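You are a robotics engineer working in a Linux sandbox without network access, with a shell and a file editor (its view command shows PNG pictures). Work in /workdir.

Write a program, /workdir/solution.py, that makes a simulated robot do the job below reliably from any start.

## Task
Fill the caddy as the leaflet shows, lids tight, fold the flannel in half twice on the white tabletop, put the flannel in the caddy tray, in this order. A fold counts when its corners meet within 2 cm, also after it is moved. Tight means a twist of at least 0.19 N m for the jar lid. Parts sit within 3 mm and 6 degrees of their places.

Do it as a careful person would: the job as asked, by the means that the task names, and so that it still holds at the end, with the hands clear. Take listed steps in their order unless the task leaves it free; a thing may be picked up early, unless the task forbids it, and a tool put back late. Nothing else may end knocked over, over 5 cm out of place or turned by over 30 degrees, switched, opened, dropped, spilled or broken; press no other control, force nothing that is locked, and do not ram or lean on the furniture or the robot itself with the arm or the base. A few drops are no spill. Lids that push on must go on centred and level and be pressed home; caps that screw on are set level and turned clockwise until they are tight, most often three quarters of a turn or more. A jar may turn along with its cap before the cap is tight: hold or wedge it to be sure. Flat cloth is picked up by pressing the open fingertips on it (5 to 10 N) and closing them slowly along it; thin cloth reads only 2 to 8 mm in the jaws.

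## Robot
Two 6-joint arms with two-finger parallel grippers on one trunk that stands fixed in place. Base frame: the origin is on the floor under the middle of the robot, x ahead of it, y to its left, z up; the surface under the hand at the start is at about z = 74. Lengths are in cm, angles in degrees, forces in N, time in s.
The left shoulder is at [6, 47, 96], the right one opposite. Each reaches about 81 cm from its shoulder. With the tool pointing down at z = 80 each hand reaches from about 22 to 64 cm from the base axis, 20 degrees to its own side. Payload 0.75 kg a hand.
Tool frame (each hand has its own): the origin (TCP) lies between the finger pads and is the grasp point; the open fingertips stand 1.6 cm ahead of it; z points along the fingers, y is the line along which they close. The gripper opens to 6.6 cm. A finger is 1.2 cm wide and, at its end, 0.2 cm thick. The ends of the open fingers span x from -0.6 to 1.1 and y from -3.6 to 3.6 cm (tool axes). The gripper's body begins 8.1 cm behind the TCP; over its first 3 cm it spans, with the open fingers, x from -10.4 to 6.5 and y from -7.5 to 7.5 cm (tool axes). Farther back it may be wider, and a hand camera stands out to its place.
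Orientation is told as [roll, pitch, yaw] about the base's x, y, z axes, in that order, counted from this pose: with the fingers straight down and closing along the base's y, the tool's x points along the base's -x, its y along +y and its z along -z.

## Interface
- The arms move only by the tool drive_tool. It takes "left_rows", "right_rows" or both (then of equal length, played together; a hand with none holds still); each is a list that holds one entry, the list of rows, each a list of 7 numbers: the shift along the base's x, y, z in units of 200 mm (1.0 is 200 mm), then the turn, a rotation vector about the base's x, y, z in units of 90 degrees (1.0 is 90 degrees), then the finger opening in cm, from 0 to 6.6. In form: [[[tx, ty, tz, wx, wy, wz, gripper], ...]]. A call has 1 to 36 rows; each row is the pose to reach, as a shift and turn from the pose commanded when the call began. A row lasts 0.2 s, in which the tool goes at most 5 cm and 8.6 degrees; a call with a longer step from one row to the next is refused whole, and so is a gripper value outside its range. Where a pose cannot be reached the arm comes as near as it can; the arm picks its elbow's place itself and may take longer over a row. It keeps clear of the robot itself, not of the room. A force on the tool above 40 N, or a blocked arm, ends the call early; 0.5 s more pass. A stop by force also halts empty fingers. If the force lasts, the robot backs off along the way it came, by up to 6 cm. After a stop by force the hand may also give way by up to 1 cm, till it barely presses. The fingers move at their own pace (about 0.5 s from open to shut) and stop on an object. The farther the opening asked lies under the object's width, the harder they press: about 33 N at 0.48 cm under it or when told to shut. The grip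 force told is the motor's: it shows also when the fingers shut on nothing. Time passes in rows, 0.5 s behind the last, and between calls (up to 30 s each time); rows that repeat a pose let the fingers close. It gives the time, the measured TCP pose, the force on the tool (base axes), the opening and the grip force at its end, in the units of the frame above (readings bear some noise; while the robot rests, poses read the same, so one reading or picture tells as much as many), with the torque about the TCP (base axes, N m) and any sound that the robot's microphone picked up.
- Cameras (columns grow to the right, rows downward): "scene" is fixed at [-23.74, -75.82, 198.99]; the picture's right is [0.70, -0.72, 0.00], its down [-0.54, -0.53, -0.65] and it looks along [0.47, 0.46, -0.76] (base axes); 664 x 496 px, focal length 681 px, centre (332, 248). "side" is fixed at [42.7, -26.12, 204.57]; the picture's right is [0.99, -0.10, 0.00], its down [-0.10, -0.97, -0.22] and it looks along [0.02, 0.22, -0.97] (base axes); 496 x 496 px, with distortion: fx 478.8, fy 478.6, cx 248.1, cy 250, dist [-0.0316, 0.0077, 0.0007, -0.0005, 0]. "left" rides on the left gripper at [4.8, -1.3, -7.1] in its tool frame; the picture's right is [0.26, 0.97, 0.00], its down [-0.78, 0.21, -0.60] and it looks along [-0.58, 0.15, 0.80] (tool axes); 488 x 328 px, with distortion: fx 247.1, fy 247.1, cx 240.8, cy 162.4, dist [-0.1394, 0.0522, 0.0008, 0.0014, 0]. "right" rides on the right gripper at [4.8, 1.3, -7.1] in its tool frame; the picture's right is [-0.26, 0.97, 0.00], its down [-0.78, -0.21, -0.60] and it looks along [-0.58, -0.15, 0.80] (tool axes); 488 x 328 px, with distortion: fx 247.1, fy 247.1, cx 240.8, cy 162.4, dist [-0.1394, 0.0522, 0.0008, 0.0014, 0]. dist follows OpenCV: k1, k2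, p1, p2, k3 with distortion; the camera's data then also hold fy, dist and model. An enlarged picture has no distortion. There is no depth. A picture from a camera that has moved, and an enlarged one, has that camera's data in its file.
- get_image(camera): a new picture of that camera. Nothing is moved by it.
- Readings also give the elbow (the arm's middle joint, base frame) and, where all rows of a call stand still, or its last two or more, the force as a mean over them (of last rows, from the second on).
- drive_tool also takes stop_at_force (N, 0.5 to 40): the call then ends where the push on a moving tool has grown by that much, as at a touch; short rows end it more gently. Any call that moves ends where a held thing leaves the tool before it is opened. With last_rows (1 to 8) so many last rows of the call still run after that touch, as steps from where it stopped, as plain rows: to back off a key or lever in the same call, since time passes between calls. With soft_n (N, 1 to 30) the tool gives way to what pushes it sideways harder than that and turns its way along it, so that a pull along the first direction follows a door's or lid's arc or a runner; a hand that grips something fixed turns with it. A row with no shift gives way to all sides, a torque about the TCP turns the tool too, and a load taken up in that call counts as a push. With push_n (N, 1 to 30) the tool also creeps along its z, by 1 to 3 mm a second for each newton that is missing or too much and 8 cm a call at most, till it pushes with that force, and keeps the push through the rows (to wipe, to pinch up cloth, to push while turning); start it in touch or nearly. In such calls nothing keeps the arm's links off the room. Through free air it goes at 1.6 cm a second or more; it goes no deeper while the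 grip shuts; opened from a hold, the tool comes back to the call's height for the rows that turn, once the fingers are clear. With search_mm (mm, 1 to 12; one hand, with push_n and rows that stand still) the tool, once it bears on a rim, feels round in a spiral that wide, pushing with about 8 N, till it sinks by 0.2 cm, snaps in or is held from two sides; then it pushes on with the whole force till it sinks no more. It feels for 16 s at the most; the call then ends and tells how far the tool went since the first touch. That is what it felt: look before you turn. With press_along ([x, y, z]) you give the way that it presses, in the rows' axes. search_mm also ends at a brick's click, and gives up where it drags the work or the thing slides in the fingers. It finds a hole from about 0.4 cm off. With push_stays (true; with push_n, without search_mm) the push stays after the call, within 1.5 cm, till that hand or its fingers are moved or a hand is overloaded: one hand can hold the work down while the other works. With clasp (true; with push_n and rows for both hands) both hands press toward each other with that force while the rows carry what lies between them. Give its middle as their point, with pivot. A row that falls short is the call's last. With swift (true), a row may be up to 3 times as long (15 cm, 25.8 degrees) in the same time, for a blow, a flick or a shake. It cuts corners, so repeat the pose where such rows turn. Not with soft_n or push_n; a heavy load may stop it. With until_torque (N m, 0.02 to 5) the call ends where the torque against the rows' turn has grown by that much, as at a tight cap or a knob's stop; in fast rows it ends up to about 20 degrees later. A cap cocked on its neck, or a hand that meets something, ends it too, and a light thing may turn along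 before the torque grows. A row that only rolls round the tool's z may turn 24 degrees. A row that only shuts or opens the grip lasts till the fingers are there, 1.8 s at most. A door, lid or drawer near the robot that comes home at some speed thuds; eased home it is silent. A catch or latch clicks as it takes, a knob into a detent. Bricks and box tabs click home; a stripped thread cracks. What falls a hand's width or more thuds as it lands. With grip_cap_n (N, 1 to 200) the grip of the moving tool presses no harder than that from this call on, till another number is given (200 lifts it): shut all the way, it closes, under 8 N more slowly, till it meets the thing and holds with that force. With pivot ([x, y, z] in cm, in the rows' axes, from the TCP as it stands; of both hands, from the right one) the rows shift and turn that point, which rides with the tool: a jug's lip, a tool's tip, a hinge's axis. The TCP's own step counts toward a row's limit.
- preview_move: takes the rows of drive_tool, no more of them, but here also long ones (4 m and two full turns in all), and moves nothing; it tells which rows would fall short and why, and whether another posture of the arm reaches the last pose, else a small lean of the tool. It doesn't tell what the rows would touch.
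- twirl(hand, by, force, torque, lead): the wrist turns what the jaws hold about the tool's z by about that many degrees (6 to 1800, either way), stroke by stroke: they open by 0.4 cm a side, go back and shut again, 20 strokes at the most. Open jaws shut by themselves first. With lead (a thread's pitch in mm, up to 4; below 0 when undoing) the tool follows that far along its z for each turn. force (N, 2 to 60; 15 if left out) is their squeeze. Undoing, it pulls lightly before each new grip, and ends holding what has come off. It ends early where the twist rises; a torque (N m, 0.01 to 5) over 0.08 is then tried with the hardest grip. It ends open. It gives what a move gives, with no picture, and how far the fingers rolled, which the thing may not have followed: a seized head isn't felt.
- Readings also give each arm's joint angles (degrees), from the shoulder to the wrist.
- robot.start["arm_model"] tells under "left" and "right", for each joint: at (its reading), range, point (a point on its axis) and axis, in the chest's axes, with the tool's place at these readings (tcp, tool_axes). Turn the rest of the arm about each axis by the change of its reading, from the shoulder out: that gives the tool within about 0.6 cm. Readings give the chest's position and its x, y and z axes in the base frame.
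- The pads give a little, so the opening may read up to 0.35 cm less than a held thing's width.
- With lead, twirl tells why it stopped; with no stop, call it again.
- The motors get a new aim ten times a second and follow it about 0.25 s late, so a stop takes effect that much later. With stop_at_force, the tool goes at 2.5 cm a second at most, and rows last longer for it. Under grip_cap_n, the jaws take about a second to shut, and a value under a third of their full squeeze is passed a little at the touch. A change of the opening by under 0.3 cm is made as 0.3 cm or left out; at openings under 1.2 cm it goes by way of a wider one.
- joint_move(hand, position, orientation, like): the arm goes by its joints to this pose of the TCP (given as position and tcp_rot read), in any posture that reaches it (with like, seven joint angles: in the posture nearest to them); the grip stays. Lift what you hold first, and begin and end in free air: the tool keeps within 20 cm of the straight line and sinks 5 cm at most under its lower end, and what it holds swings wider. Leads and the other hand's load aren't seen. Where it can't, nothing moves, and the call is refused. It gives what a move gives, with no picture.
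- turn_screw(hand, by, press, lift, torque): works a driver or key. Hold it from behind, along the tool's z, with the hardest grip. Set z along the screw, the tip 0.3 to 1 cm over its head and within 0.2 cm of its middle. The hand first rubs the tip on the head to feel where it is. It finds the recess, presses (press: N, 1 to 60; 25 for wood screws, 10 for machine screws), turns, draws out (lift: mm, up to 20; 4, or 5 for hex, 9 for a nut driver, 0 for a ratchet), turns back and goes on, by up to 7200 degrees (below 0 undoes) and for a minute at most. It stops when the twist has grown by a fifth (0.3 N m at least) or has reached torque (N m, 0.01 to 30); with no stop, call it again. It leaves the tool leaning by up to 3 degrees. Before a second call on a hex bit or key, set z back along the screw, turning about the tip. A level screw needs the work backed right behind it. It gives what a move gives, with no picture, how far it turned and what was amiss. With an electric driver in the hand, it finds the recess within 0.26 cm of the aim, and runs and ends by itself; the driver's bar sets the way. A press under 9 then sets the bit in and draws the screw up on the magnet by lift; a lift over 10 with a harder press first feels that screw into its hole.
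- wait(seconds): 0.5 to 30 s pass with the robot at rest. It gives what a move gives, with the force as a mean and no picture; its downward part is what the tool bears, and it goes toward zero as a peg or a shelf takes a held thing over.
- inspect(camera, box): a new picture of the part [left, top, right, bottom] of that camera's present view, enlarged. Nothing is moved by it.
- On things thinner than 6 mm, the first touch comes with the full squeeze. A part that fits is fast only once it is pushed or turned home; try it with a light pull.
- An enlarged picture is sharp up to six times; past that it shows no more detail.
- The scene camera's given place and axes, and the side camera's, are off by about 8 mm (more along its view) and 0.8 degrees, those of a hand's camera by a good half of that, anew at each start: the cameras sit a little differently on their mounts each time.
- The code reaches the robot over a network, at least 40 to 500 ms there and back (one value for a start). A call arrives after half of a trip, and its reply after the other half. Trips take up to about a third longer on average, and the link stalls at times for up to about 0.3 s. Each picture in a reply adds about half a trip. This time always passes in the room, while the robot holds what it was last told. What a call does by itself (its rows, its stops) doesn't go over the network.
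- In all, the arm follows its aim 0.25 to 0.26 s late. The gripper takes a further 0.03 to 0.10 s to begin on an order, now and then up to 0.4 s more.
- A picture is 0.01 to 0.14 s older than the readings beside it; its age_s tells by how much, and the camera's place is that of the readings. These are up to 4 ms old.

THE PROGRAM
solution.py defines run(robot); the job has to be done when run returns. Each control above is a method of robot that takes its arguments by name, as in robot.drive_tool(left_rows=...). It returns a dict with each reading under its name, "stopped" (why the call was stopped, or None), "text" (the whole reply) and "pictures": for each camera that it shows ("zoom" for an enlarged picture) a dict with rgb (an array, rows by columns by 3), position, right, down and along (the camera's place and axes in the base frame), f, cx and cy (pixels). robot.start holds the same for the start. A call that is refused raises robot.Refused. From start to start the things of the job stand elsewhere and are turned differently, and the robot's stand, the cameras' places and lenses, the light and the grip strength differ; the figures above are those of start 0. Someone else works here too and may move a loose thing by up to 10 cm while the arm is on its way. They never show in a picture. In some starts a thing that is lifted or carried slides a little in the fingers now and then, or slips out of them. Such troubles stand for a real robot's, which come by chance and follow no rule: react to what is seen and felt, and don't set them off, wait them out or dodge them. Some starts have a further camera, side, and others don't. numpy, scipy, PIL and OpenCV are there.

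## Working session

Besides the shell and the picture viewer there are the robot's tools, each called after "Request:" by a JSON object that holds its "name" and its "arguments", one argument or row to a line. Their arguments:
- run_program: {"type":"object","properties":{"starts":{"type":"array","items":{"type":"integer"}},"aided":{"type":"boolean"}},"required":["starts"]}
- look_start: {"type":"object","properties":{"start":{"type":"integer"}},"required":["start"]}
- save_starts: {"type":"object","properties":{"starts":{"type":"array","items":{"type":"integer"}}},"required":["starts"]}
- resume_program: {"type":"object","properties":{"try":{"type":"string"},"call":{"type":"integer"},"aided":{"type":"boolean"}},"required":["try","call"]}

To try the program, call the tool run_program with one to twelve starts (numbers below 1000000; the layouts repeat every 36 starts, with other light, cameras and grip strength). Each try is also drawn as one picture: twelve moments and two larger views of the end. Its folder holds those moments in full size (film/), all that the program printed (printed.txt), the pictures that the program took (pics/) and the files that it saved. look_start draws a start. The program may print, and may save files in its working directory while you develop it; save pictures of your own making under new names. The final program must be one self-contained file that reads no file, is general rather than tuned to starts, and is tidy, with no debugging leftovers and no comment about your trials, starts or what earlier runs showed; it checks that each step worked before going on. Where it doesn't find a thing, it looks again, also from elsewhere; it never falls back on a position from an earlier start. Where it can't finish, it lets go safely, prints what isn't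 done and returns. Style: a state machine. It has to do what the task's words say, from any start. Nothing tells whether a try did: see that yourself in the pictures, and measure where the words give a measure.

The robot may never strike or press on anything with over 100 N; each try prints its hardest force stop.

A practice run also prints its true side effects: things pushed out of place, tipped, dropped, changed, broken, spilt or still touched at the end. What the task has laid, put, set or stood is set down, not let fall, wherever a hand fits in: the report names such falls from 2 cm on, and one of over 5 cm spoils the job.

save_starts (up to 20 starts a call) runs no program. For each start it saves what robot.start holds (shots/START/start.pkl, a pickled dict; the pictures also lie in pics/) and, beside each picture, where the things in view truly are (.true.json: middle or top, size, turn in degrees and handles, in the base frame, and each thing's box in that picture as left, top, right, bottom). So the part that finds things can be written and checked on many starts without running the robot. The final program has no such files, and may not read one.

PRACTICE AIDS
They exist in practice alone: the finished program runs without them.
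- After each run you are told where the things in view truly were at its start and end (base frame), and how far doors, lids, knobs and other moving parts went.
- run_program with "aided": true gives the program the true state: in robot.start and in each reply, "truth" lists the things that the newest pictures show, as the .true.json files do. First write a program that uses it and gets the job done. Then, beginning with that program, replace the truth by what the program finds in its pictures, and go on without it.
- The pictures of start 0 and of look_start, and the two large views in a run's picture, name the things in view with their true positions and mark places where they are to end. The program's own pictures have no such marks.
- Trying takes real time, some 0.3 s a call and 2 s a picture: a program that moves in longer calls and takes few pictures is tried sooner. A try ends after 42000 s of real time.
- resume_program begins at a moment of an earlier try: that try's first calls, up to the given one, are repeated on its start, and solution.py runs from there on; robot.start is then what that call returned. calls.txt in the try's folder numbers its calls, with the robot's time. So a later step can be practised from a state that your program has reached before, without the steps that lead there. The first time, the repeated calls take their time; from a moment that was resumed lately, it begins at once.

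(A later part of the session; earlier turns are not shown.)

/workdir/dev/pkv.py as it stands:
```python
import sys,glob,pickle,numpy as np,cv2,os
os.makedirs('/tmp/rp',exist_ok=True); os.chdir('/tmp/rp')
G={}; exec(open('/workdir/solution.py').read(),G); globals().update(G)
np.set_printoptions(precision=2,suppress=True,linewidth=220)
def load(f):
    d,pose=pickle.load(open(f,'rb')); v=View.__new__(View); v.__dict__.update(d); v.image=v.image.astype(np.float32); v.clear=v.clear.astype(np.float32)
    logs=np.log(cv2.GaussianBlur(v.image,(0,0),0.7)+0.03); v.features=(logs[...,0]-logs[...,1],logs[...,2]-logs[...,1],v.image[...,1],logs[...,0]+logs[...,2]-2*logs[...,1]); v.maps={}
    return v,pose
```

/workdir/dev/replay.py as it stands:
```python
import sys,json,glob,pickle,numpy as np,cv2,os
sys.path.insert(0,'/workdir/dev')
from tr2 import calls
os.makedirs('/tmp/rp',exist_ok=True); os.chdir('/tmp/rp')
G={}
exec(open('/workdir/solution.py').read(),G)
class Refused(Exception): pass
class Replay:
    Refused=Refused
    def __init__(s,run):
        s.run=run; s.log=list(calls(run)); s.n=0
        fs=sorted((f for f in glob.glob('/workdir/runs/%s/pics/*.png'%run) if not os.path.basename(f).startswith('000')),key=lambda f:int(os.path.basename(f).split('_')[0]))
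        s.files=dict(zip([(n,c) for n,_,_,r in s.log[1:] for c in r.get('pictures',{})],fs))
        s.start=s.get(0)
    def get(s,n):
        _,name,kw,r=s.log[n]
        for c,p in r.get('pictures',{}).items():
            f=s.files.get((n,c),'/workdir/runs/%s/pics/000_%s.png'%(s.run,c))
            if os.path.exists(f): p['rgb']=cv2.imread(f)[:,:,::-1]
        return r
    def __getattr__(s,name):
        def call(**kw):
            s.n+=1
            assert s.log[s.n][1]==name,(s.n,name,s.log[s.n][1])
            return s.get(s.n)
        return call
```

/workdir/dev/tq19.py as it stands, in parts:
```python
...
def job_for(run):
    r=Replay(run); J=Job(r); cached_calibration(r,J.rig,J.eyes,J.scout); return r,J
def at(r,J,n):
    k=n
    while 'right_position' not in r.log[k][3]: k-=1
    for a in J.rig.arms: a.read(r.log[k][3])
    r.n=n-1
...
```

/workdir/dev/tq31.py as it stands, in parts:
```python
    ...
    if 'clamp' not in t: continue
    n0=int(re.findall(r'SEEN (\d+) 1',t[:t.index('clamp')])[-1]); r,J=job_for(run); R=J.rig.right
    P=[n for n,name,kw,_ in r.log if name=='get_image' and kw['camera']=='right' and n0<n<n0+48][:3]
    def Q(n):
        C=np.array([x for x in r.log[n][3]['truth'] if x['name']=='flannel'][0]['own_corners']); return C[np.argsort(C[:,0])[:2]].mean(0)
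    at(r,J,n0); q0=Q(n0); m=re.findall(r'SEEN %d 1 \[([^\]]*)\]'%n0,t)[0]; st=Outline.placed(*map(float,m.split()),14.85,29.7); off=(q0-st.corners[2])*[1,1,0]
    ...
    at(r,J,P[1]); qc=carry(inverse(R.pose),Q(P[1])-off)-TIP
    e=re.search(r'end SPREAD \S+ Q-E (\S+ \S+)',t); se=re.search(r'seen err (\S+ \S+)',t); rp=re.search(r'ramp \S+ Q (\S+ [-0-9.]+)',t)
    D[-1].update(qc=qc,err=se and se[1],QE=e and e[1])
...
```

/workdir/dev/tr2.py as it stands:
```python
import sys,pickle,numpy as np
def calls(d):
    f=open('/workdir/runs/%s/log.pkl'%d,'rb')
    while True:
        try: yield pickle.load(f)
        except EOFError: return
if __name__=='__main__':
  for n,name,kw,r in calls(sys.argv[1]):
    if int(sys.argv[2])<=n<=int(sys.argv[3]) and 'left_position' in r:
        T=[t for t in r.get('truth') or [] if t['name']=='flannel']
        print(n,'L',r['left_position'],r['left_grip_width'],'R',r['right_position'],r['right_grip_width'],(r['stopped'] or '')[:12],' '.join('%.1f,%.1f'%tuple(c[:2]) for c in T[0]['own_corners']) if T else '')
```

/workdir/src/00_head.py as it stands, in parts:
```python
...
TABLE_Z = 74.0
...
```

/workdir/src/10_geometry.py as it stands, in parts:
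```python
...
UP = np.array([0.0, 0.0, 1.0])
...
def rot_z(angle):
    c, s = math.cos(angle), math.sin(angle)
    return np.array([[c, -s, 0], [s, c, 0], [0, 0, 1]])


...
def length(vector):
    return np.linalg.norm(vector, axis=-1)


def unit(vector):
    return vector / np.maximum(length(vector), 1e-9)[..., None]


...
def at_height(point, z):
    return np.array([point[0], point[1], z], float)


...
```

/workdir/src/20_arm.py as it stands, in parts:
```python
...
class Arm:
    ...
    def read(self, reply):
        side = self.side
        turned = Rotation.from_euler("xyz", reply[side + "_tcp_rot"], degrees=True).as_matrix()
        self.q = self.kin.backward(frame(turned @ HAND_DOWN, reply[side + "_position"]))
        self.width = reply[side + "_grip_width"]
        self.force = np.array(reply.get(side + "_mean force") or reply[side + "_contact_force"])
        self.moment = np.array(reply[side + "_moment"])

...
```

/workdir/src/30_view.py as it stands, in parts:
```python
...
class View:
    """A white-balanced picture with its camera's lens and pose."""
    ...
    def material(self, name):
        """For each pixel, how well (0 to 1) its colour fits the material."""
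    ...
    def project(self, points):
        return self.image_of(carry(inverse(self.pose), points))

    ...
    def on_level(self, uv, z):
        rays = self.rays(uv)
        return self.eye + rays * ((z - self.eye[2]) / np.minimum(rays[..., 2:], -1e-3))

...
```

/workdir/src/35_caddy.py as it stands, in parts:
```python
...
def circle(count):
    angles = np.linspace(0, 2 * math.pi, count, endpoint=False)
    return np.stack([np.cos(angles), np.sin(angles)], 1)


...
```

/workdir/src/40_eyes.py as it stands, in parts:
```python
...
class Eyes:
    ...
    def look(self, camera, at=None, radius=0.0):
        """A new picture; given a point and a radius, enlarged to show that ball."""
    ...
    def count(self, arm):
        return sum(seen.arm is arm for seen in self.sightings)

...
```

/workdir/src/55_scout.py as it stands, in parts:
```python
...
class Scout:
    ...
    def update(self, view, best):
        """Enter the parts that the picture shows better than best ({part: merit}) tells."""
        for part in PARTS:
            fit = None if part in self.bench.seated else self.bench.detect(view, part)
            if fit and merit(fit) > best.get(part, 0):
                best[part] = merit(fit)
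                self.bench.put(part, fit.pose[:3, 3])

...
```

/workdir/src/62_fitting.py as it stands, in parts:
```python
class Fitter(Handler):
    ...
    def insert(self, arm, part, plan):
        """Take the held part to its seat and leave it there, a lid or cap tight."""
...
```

View /workdir/view/m.png

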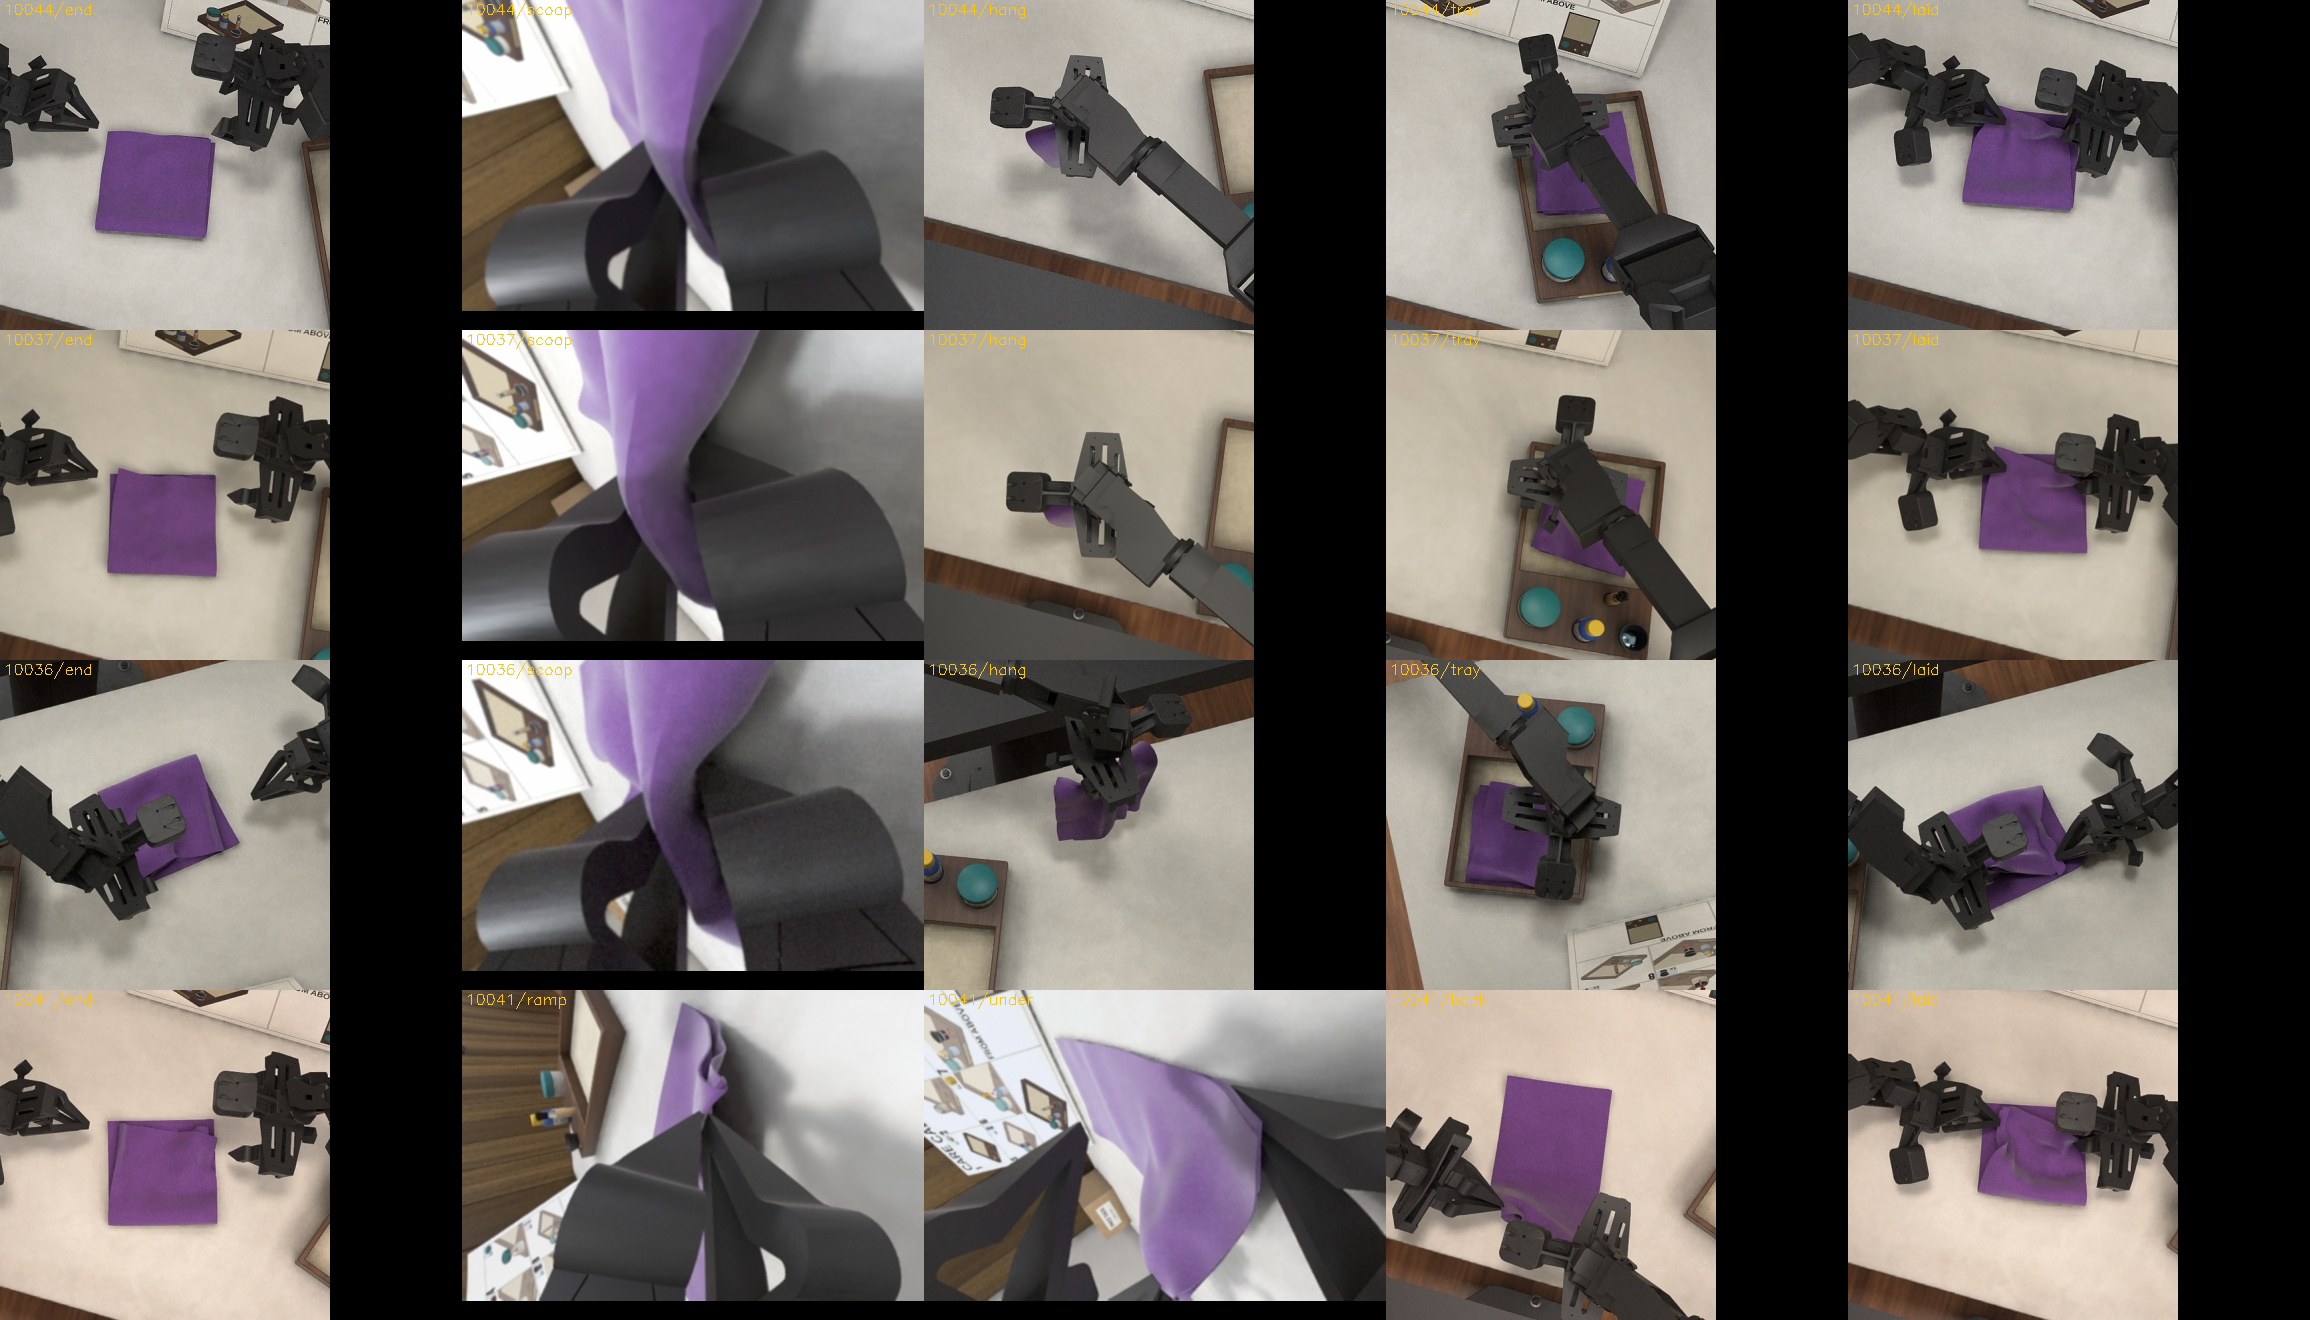

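```bash
cd /workdir && cat > dev/tq33.py <<'E'
import glob,re,sys,numpy as np
np.set_printoptions(precision=1,suppress=True,linewidth=200,sign=' ')
for f in sorted(sum((glob.glob('/workdir/runs/%s_*/debug.txt'%r) for r in sys.argv[1:]),[])):
    t=open(f).read()
    g=lambda p:(re.findall(p,t) or [None])[-1]
    tr=g(r'tray SPREAD (\S+) along (.*?) side (.*?) z (\S+)')
    if not tr: continue
    v=lambda s:np.array(s.split(),float)
    sc=g(r'scoop (\S+) pushed ([-0-9. ]+)'); h=g(r'hang \S+ true ([-0-9. ]+)'); e=re.findall(r'SEEN \d+ 2 .*true spread (\S+)',t); fo=g(r'SLID right \[([^\]]*)\]'); o=g(r'TRAY \[([^\]]*)\] \(([^)]*)\)')
    rel=lambda a:a-np.median(a)
    print(f.split('/')[-2].replace('start',''),e[0],'>',tr[0],'>',e[-1],'w',sc[0],'A'*t[t.rfind('scoop'):].count('AGAIN'),'F',v(fo)[2],'sc',rel(v(sc[1])),'hang',rel(v(h)),'al',rel(v(tr[1])),'si',rel(v(tr[2])),'at %.1f %.1f'%(np.median(v(tr[1])),np.median(v(tr[2]))),o[1].replace(' ',''))
E
python3 dev/tq33.py 147 156 161 162 | sed 's/  */ /g; s/\[ /[/g'
```

```text
147_7203 1.52 > 3.13 > 3.13 w 0.34 F 6.4 sc [0. 0.6 0. -0.1] hang [-1.2 -0.2 0.2 0.2] al [0.1 0.5 -0. -0.8] si [0.1 -0.2 1.8 -1.2] at 7.8 6.7 -1,10,0
147_7204 0.88 > 1.45 > 1.45 w 0.41 F 6.5 sc [-0.7 -0.1 0.1 0.1] hang [-1.6 -0.1 0.2 0.4] al [-0.5 0.7 0.2 -0.2] si [0. -0.8 0. 0. ] at 6.8 7.6 -1,10,0
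147_7211 1.40 > 1.51 > 1.51 w 0.44 F 5.0 sc [-0.8 -0.2 0.2 0.2] hang [-1.5 -0.5 0.4 0.9] al [-0.8 -0.2 0.3 0.2] si [0.5 -0.4 0.4 -0.3] at 7.0 7.4 -1,10,0
147_7212 1.55 > 1.12 > 1.12 w 0.49 A F 11.9 sc [-0.8 -0.3 0.3 0.4] hang [-1.5 -0.5 0.6 0.7] al [-0.6 -0.1 0.3 0.1] si [-0.2 -0.7 0.2 0.1] at 7.0 7.2 -1,10,0
147_7213 0.93 > 0.91 > 0.91 w 0.30 F 4.1 sc [-0.2 0. 0.1 -0. ] hang [-0.8 -0.2 0.3 0.2] al [0. 0. 0. -0.5] si [-0.1 -0.3 0.3 0.2] at 6.0 7.8 -1,10,0
147_7217 1.67 > 1.05 > 1.05 w 0.32 F 4.6 sc [0.4 0.8 -0.4 -0.5] hang [-0.7 0.2 0. 0. ] al [0.2 0.6 -0.1 -0.2] si [0.3 -0.1 0.1 -0.4] at 6.4 6.9 -1,10,0
147_7224 1.05 > 1.45 > 1.45 w 0.36 F 17.2 sc [-0.1 0.3 0. -0.1] hang [-1.1 -0.2 0.2 0.2] al [0.1 0.3 -0.1 -0.5] si [-0.4 -0.7 0.4 0.4] at 7.8 7.4 -1,10,0
147_7232 1.32 > 1.63 > 1.63 w 0.36 F 5.3 sc [-0.1 0.8 0.1 -0.1] hang [-1.3 -0.1 0.1 0.1] al [-0. 0.5 0. -0.5] si [-0.5 -0.8 0.5 0.5] at 7.0 7.9 -1,10,0
147_7234 1.05 > 1.08 > 1.08 w 0.29 F 6.1 sc [-0.1 0.1 0.1 -0.3] hang [-0.8 -0.2 0.4 0.2] al [-0.1 0. 0. -0.5] si [-0.2 -0.5 0.4 0.2] at 7.2 7.0 -1,10,0
147_7235 1.18 > 1.07 > 1.07 w 0.45 F 4.1 sc [-0.7 -0.3 0.3 0.3] hang [-1.3 -0.6 0.6 0.6] al [-0.4 -0.2 0.4 0.1] si [-0.1 -0.5 0.2 0.1] at 6.7 6.9 -1,10,0
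156_10008 1.10 > 1.45 > 1.45 w 0.55 A F 7.5 sc [-0.7 -0.2 0.3 0.2] hang [-1.8 -0.5 0.6 0.7] al [-0.8 -0.3 0.5 0.3] si [0. -0.6 0. 0. ] at 6.8 6.6 -1,0,0
156_10011 1.69 > 1.40 > 1.40 w 0.32 F 4.5 sc [-0.1 0.4 0. 0. ] hang [-1. -0.3 0.3 0.3] al [-0.5 0.3 0.1 -0.1] si [-0.3 -0.9 0.3 0.4] at 6.9 8.1 -1,0,0
156_10015 0.93 > 0.86 > 0.86 w 0.33 F 5.2 sc [-0.4 -0.2 0.2 0.1] hang [-1.2 -0.5 0.4 0.5] al [-0. 0. 0.2 -0.2] si [-0. -0.5 0. 0.2] at 7.5 7.0 -1,0,0
161_10021 1.49 > 1.42 > 1.42 w 0.48 A F 9.9 sc [-0.2 0. 0.2 0. ] hang [-0.9 -0.3 0.3 0.3] al [0. 0. 0. -0.5] si [-0.4 -0.8 0.6 0.4] at 7.8 6.6 -1,0,0
161_10022 1.14 > 1.73 > 1.52 w 0.37 F 5.5 sc [-0.2 0.4 0. 0. ] hang [-0.9 -0.1 0.1 0.1] al [-0. 0.5 0. -0.8] si [0. -0.3 -0. 0.9] at 6.2 6.0 -1,0,0
161_10023 1.62 > 1.10 > 1.10 w 0.39 F 5.4 sc [-0.5 -0. 0.1 0.2] hang [-1.3 -0.3 0.3 0.5] al [-0.3 0.3 0.2 -0.1] si [0. -0.9 0. 0. ] at 6.4 7.8 -1,0,0
161_10024 1.09 > 1.35 > 1.35 w 0.42 F 5.2 sc [-0.9 -0.1 0.2 0.2] hang [-1.9 -0.2 0.2 0.7] al [-1. 0. 0. -0.] si [-0.1 -0.7 0.4 0.1] at 6.5 7.4 -1,0,0
161_10025 2.55 > 2.40 > 2.40 w 0.33 F 7.5 sc [0.2 0.6 -0.2 -0.5] hang [-0.8 0. 0. 0. ] al [0.3 0.8 -0.4 -0.7] si [-0.7 -1.1 1. 0.7] at 6.2 7.5 -1,0,0
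161_10026 0.94 > 1.00 > 1.00 w 0.42 F 7.8 sc [-0.2 0.2 0.1 -0.1] hang [-1. -0.3 0.3 0.4] al [-0.1 0.1 0.2 -0.2] si [-0.3 -0.5 0.3 0.3] at 7.2 6.6 -1,0,0
161_10027 1.55 > 1.90 > 1.90 w 0.39 F 6.5 sc [-0.2 -0. 0. 0. ] hang [-1.1 -0.4 0.4 0.4] al [-0.1 0.2 0.1 -0.4] si [-0.6 -1. 0.6 0.8] at 7.3 7.2 -1,0,0
161_10029 1.22 > 1.82 > 1.82 w 0.36 F 6.6 sc [-0.1 0.2 0.1 -0.1] hang [-1. -0.3 0.4 0.3] al [-0.1 0.1 0.1 -0.8] si [-0.5 -0.8 0.5 0.9] at 7.1 7.5 -1,0,0
161_10030 1.19 > 0.95 > 0.95 w 0.50 A F 4.5 sc [-0.5 -0.1 0.3 0.1] hang [-1.4 -0.5 0.4 0.4] al [-0.1 0.1 0.3 -0.2] si [-0.2 -0.6 0.2 0.3] at 7.2 6.6 -1,0,0
161_10031 1.68 > 1.46 > 1.46 w 0.41 F 5.6 sc [-0.3 0. 0. 0.1] hang [-1.2 -0.4 0.4 0.7] al [-0.2 -0. 0.2 0. ] si [-0.2 -1. 0.5 0.2] at 7.2 7.0 -1,0,0
162_10034 1.35 > 1.08 > 1.08 w 0.34 F 8.0 sc [0.2 0.5 -0.2 -0.3] hang [-0.9 -0.1 0.1 0.1] al [0.2 0.1 -0.1 -0.6] si [-0.1 -0.4 0.1 0.1] at 6.4 7.3 -1,0,0
162_10035 1.32 > 1.31 > 1.31 w 0.38 F 4.4 sc [-0.1 0.2 0.1 -0.1] hang [-0.8 -0.3 0.3 0.3] al [-0.1 0.2 0.1 -0.2] si [-0.5 -0.8 0.5 0.5] at 6.9 7.0 -1,0,0
162_10036 1.97 > 3.27 > 3.25 w 0.42 F 7.5 sc [-0.9 -0.8 0.8 0.8] hang [-2.5 0. 0. 0.3] al [-1.6 0.6 0. 0. ] si [0.8 -1.7 -0.2 0.2] at 7.5 5.4 -1,0,0
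162_10037 0.95 > 1.79 > 1.79 w 0.42 F 5.6 sc [-0.9 -0.3 0.4 0.5] hang [-1.9 -0.1 0.2 0.6] al [-0.7 0.6 -0.1 0.1] si [0. -1.2 0.1 0. ] at 6.3 7.7 -1,0,0
162_10038 1.63 > 1.77 > 1.77 w 0.36 F 6.2 sc [0.3 0.5 -0.3 -0.5] hang [-0.7 0. 0.2 0. ] al [0.2 0.7 -0.2 -0.7] si [-0.2 -0.8 0.2 0.1] at 6.7 8.6 -1,0,0
162_10041 3.20 > 1.84 > 1.89 w 0.40 F 6.9 sc [-2. -0.7 0.7 0.9] hang [-2.6 -1. 1. 1.6] al [-1.1 -0.4 0.4 0.6] si [-0.1 -0.3 0.5 0.1] at 5.2 7.5 -1,0,0
162_10042 1.41 > 1.35 > 1.35 w 0.50 A F 7.6 sc [-0.4 0. 0. 0. ] hang [-1.3 -0.3 0.6 0.4] al [-0.1 0.3 0.1 -0.3] si [-0.2 -0.8 0.5 0.2] at 7.5 7.5 -1,0,0
162_10043 1.61 > 1.51 > 1.51 w 0.46 F 4.6 sc [-0.3 0.2 0. 0. ] hang [-1.3 -0.4 0.4 0.4] al [-0.4 0.2 0.3 -0.2] si [-0.2 -1. 0.1 0.4] at 7.0 7.2 -1,0,0
162_10044 1.18 > 2.68 > 2.68 w 0.35 F 4.6 sc [0.2 0.4 -0.2 -0.5] hang [-0.8 0. 0.2 0. ] al [0.3 0.4 -0.3 -1.8] si [-0.2 -0.5 0.2 1. ] at 6.6 7.0 -1,0,0
```

```bash
cd /workdir && cat dev/pc.py; python3 - <<'E'
import sys; sys.path.insert(0,'/workdir/dev')
from replay import *
ims=[]
for run,ns in (('162_start10044',(540,548,550)),('162_start10036',(679,681,694))):
    r=Replay(run)
    P=[n for n,name,kw,_ in r.log if name=='get_image' and kw['camera']=='right']
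    for n in ns:
        n=min(P,key=lambda k:abs(k-n)); im=r.get(n)['pictures']['right']['rgb'][:,:,::-1]; ims.append(cv2.resize(im[:300,80:400],None,fx=2,fy=2,interpolation=cv2.INTER_CUBIC))
cv2.imwrite('/workdir/view/m.png',np.vstack([np.hstack(ims[:3]),np.hstack(ims[3:])]))
E
```

```text
"""pc.py height cols RUN:call ... -> view/m.png (picture taken at or next after that call)"""
import sys,glob,os,cv2,numpy as np; sys.path.insert(0,'/workdir/dev')
from tr2 import calls
H,cols=int(sys.argv[1]),int(sys.argv[2]); ims=[]; C={}
for a in sys.argv[3:]:
    run,n=a.split(':'); 
    if run not in C:
        log=list(calls(run)); fs=sorted((f for f in glob.glob('/workdir/runs/%s/pics/*.png'%run) if not os.path.basename(f).startswith('000')),key=lambda f:int(os.path.basename(f).split('_')[0]))
        C[run]=list(zip([n for n,_,_,r in log[1:] for c in r.get('pictures',{})],fs))
    for k in n.split(','):
        k,f=next((m,f) for m,f in C[run] if m>=int(k)); im=cv2.imread(f); im=cv2.resize(im,(int(H*1.49),H),interpolation=cv2.INTER_CUBIC)
        cv2.putText(im,'%s:%d'%(run.split('start')[1],k),(4,16),0,.55,(0,255,255),1); ims.append(im)
while len(ims)%cols: ims.append(0*ims[0])
cv2.imwrite('/workdir/view/m.png',np.vstack([np.hstack(ims[k:k+cols]) for k in range(0,len(ims),cols)]))
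```

View /workdir/view/m.png

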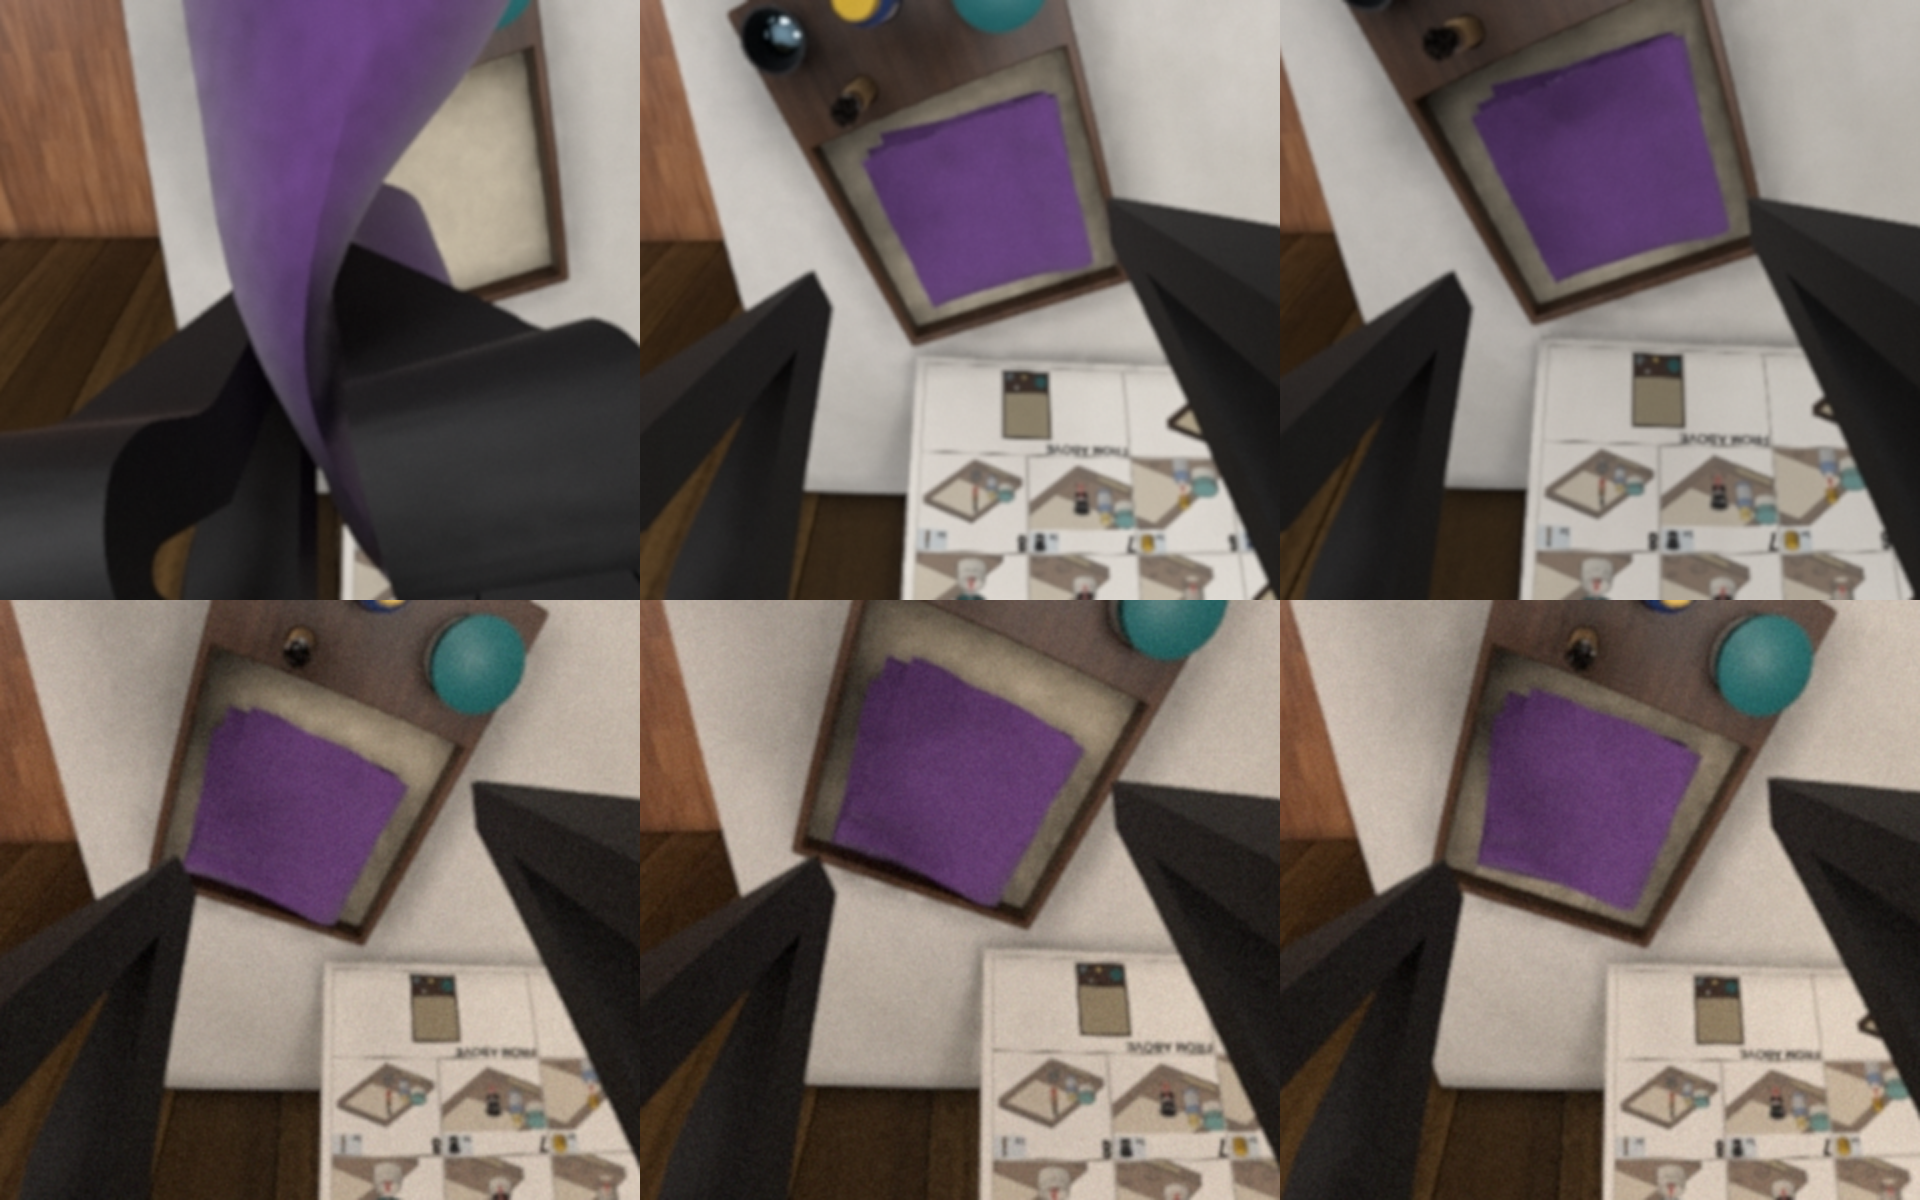

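```bash
cd /workdir && cat > dev/tq34.py <<'E'
import sys,re; sys.path.insert(0,'/workdir/dev')
from tq19 import *
np.set_printoptions(precision=1,suppress=True,linewidth=200)
ims=[]; D=[]
for d in sorted(sum((glob.glob('/workdir/runs/%s_*'%r) for r in sys.argv[1:]),[])):
    run=os.path.basename(d); t=open(d+'/debug.txt').read()
    if 'end SPREAD' not in t: continue
    n1=int(re.findall(r'SEEN (\d+) 2',t)[0]); n0=int(re.findall(r'SEEN (\d+) 1',t[:t.index('clamp')])[-1]); r,J=job_for(run); L,R=J.rig.arms
    P=[n for n,name,kw,_ in r.log if name=='get_image' and kw['camera']=='right' and n0<n<n1]
    def C(n): return np.array([x for x in r.log[n][3]['truth'] if x['name']=='flannel'][0]['own_corners'])
    o=np.argsort(C(n0)[:,0]); e=dict(run=run)
    for k,n in zip(('seen','L','R'),P[-3:]):
        at(r,J,n); v=J.eyes.look('right'); e[k]=dict(v=vars(v),tip=R.tip,pose=R.pose,ltip=L.tip,C=C(n)[o])
        if k=='L':
            im=(np.clip(v.image,0,1)**.8*255*(.6+.4*v.clear[...,None])).astype(np.uint8)[:,:,::-1].copy()
            for c,col in zip(C(n)[o],[(0,255,0)]*2+[(0,0,255)]*2): cv2.circle(im,tuple(v.project(c).astype(int)),4,col,-1)
            cv2.putText(im,run[-5:],(10,20),0,.6,(0,0,255),2); ims.append(cv2.resize(im,None,fx=.8,fy=.8))
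    D.append(e)
ims=ims[-12:]
while len(ims)%4: ims.append(ims[0]*0)
cv2.imwrite('/workdir/view/m.png',np.vstack([np.hstack(ims[k:k+4]) for k in range(0,len(ims),4)]))
pickle.dump(D,open('/tmp/laid.pk','wb'))
E
python3 dev/tq34.py 147 156 161 162
```

```text
(no output)
```

View /workdir/view/m.png

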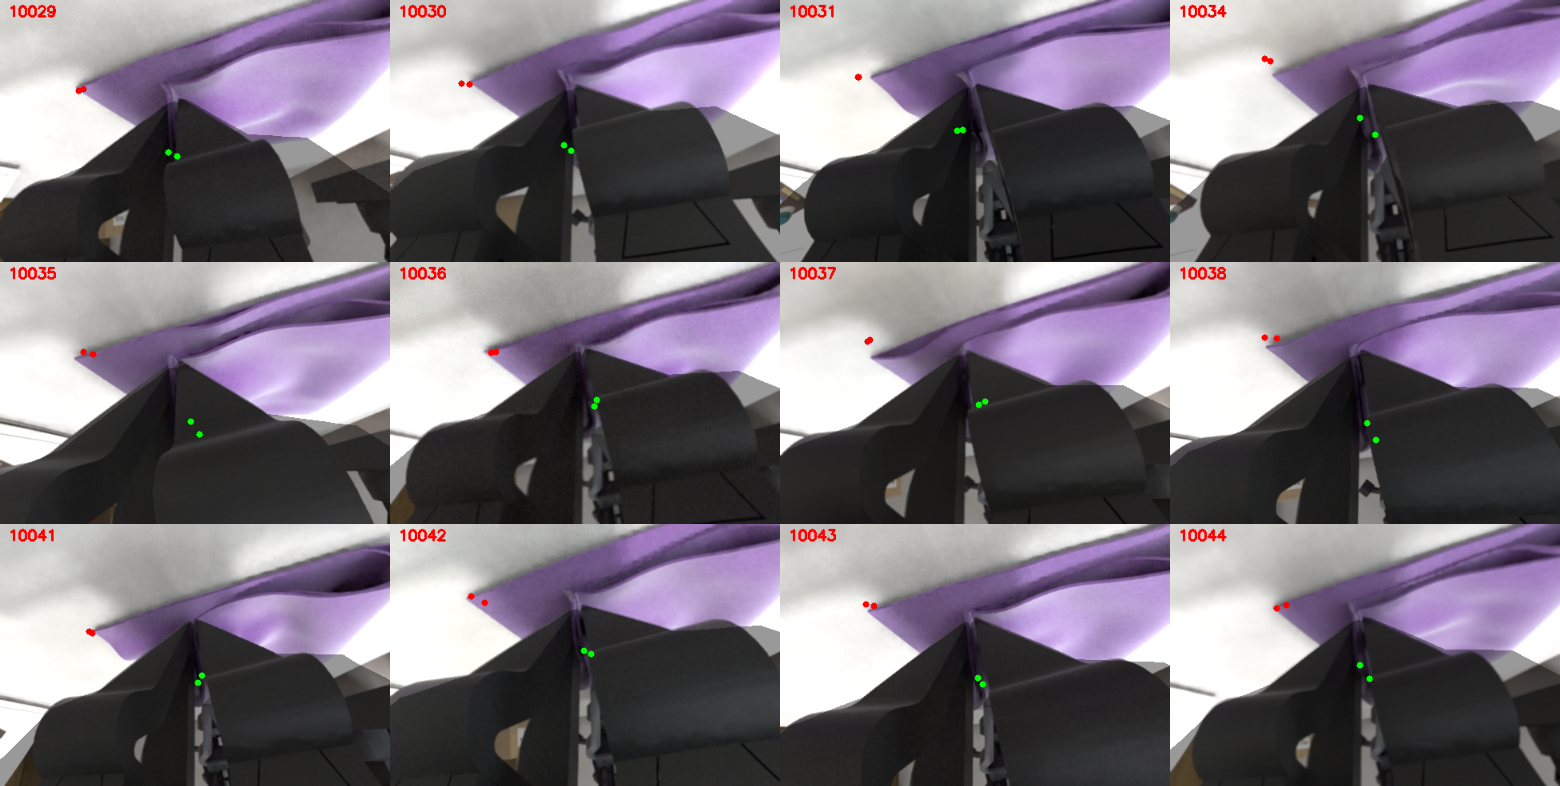

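```bash
cd /workdir && cat > dev/tq35.py <<'E'
import sys,re; sys.path.insert(0,'/workdir/dev')
from pkv import *
globals().update(G)
def V(d): v=View.__new__(View); v.__dict__.update(d); v.maps={}; return v
def corner(v,tip,z,axes,near,w):
    mask=cv2.morphologyEx((v.material('purple')>.5).astype(np.uint8),cv2.MORPH_OPEN,np.ones((3,3),np.uint8))
    P=(v.on_level(np.argwhere(mask)[:,::-1],z)-tip)@np.array(axes).T; P=P[length(P-near)<4.5]; return P[(P@w).argmax()]
old={}
for d in pickle.load(open('/tmp/corner.pk','rb')):
    along=rot_z(-math.atan(0.1))@unit(at_height(d['pose'][:3,2],0)); old[d['run']]=corner(V(d['v']),d['tip'],TABLE_Z+2.3,[-along,np.cross(along,UP)],2.5,(1,.35))
R=[]
for d in pickle.load(open('/tmp/laid.pk','rb')):
    t=open('/workdir/runs/%s/debug.txt'%d['run']).read(); m=re.findall(r'CORNER \[([^\]]*)\]',t)
    g=np.array(m[-1].split(),float) if m else old[d['run']]
    if g[1]>2.8 and m: g[1]-=1.15
    e=d['L']; along=unit(at_height(e['pose'][:3,1],0)); along*=np.sign(along[0]); A=np.array([along,np.cross(along,UP)])
    c=corner(V(e['v']),e['tip'],TABLE_Z+.2,A,(4,1.5),(1,.6)); c2=corner(V(e['v']),e['tip'],e['tip'][2]-1.0,A,(4,1.5),(1,.6)); tr=A@(e['C'][2:].mean(0)-e['tip'])
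    C=d['R']['C']; qe=A@(C[:2].mean(0)-C[2:].mean(0))
    print(d['run'][-5:],'grip',g,'E',c,'true',tr,'z %.1f'%(e['tip'][2]-74),'QE',qe,'Em',A@(C[2:]-e['C'][2:]).mean(0)); R.append([*g,*c,*c2,e['tip'][2]-74,*qe])
R=np.array(R); print(R.mean(0),R.std(0))
for y,cols in ((7,[2]),(7,[4]),(7,[0,2]),(7,[0,2,6]),(7,[0,1,2,3,6]),(8,[1]),(8,[3]),(8,[1,3]),(8,[1,5]),(8,[1,3,6])):
    A=np.column_stack([R[:,cols],np.ones(len(R))]); w=np.linalg.lstsq(A,R[:,y],rcond=None)[0]; print(y,cols,w,(A@w-R[:,y]).std().round(2))
E
python3 dev/tq35.py | sed 's/  */ /g; s/\[ /[/g'
```

```text
t7203 grip [2.82 1.19] E [4.07 2.08] true [4.58 2.5 ] z 1.4 QE [0.08 -1.25] Em [-0.11 0.19]
t7204 grip [2.74 1.84] E [5. 1.45] true [5.22 2.38] z 1.6 QE [-0.48 -0.29] Em [0.09 0.11]
t7211 grip [2.5 2.32] E [5.12 1.8 ] true [4.62 2.6 ] z 1.7 QE [-0.73 -0.31] Em [-0.12 0.19]
t7212 grip [2.82 2.35] E [4.78 2.09] true [4.98 2.15] z 1.3 QE [-0.99 -0.13] Em [-0.22 0.23]
t7213 grip [2.89 2.14] E [4.54 2.2 ] true [4.57 2.4 ] z 1.5 QE [-0.06 -0.56] Em [0.2 0.06]
t7217 grip [2.93 2.12] E [3.76 2.64] true [4.74 3. ] z 1.3 QE [0.95 -1.02] Em [-0.01 0.15]
t7224 grip [3.01 1.73] E [4.16 2.24] true [4.19 3.23] z 1.5 QE [0.14 -0.8 ] Em [0.1 0.25]
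t7232 grip [2.85 2.03] E [4.04 2.49] true [3.84 2.41] z 1.6 QE [0.26 -0.7 ] Em [0.05 0.1 ]
t7234 grip [2.79 1.94] E [4.13 2.73] true [3.87 2.59] z 1.5 QE [0.13 -0.65] Em [0.05 0. ]
t7235 grip [2.75 2.15] E [5.22 1.74] true [4.9 2.6] z 1.7 QE [-0.69 -0.33] Em [-0.42 0.53]
10008 grip [2.93 2.34] E [5. 2.37] true [4.79 2.26] z 1.5 QE [-0.6 -0.56] Em [0.29 0.13]
10011 grip [2.87 1.83] E [4.47 2.22] true [4.89 2.81] z 1.2 QE [-0.11 -1.32] Em [-0.19 0.38]
10015 grip [2.89 2.15] E [4.72 2.22] true [4.38 2.64] z 1.5 QE [-0.47 -0.3 ] Em [0. 0.]
10021 grip [2.81 1.81] E [5.07 2.19] true [5.1 2.5] z 1.6 QE [-0.29 -0.97] Em [0.19 0.11]
10022 grip [2.88 3.13] E [4.19 2.53] true [4.88 2.98] z 1.4 QE [0.27 -0.41] Em [-0.04 0.25]
10023 grip [2.83 2.39] E [4.39 2.24] true [4.59 2.39] z 1.5 QE [-0.41 -0.44] Em [0.08 0.21]
10024 grip [3.01 1.85] E [4.53 2.22] true [4.22 2.43] z 1.3 QE [-0.48 -0.32] Em [0.03 0.35]
10025 grip [2.85 0.32] E [4.05 2.35] true [4.76 2.04] z 1.4 QE [0.48 -2.13] Em [-0.05 0.1 ]
10026 grip [2.76 2.67] E [4.45 2.39] true [4.51 2.47] z 1.5 QE [-0.12 -0.51] Em [0.4 0.02]
10027 grip [2.73 1.76] E [4.92 2.15] true [4.35 3.29] z 1.6 QE [-0.24 -1.18] Em [0.29 0.13]
10029 grip [2.72 1.95] E [4.61 2.36] true [4.65 2.12] z 1.6 QE [-0.14 -0.96] Em [0.29 0.12]
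10030 grip [3.22 1.76] E [4.49 2.35] true [4.88 2.32] z 1.2 QE [-0.58 -0.62] Em [0.25 0.01]
10031 grip [2.74 1.89] E [4.51 2.16] true [5.1 2.41] z 1.5 QE [-0.26 -1.09] Em [-0.36 0.41]
10034 grip [2.62 1.5 ] E [4.37 1.88] true [4.03 2.89] z 1.7 QE [0.37 -0.98] Em [0.25 0.02]
10035 grip [2.69 1.8 ] E [4.27 1.99] true [3.54 2.1 ] z 1.3 QE [0.04 -1.05] Em [-0.51 0.18]
10036 grip [3.13 1.07] E [4.76 1.52] true [4.45 1.38] z 1.3 QE [-0.83 -1.01] Em [-0.34 0.31]
10037 grip [2.76 1.65] E [4.74 0.94] true [4.03 2.18] z 1.5 QE [-0.55 -0.39] Em [0.09 0.06]
10038 grip [3.25 1.52] E [3.71 2.27] true [3.2 2.76] z 0.9 QE [0.72 -1.13] Em [-0.09 -0.11]
10041 grip [2.97 1.7 ] E [5.11 1.46] true [5.44 1.4 ] z 0.9 QE [-2.2 0.13] Em [0.63 -0.1 ]
10042 grip [2.58 1.76] E [4.81 2.19] true [4.42 1.97] z 1.5 QE [-0.26 -0.8 ] Em [0. 0.]
10043 grip [2.76 1.78] E [4.33 2.02] true [3.99 2.42] z 1.4 QE [-0.17 -1.06] Em [-0.11 0.2 ]
10044 grip [2.63 1.57] E [4.06 1.89] true [3.74 1.86] z 1.6 QE [0.5 -0.77] Em [0.15 0.01]
[2.84 1.87 4.51 2.11 4.29 2.35 1.44 -0.21 -0.75] [0.16 0.48 0.4 0.37 0.38 0.41 0.18 0.57 0.43]
7 [2] [-1.16 5.01] 0.34
7 [4] [-1.37 5.67] 0.23
7 [0, 2] [-0.96 -1.26 8.2 ] 0.31
7 [0, 2, 6] [0.2 -1.31 1.55 2.91] 0.24
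7 [0, 1, 2, 3, 6] [0.09 -0.09 -1.22 0.15 1.47 2.77] 0.23
8 [1] [0.59 -1.85] 0.33
8 [3] [-0.34 -0.03] 0.42
8 [1, 3] [0.71 -0.59 -0.83] 0.25
8 [1, 5] [0.74 -0.56 -0.82] 0.25
8 [1, 3, 6] [0.74 -0.6 -0.36 -0.35] 0.24
```

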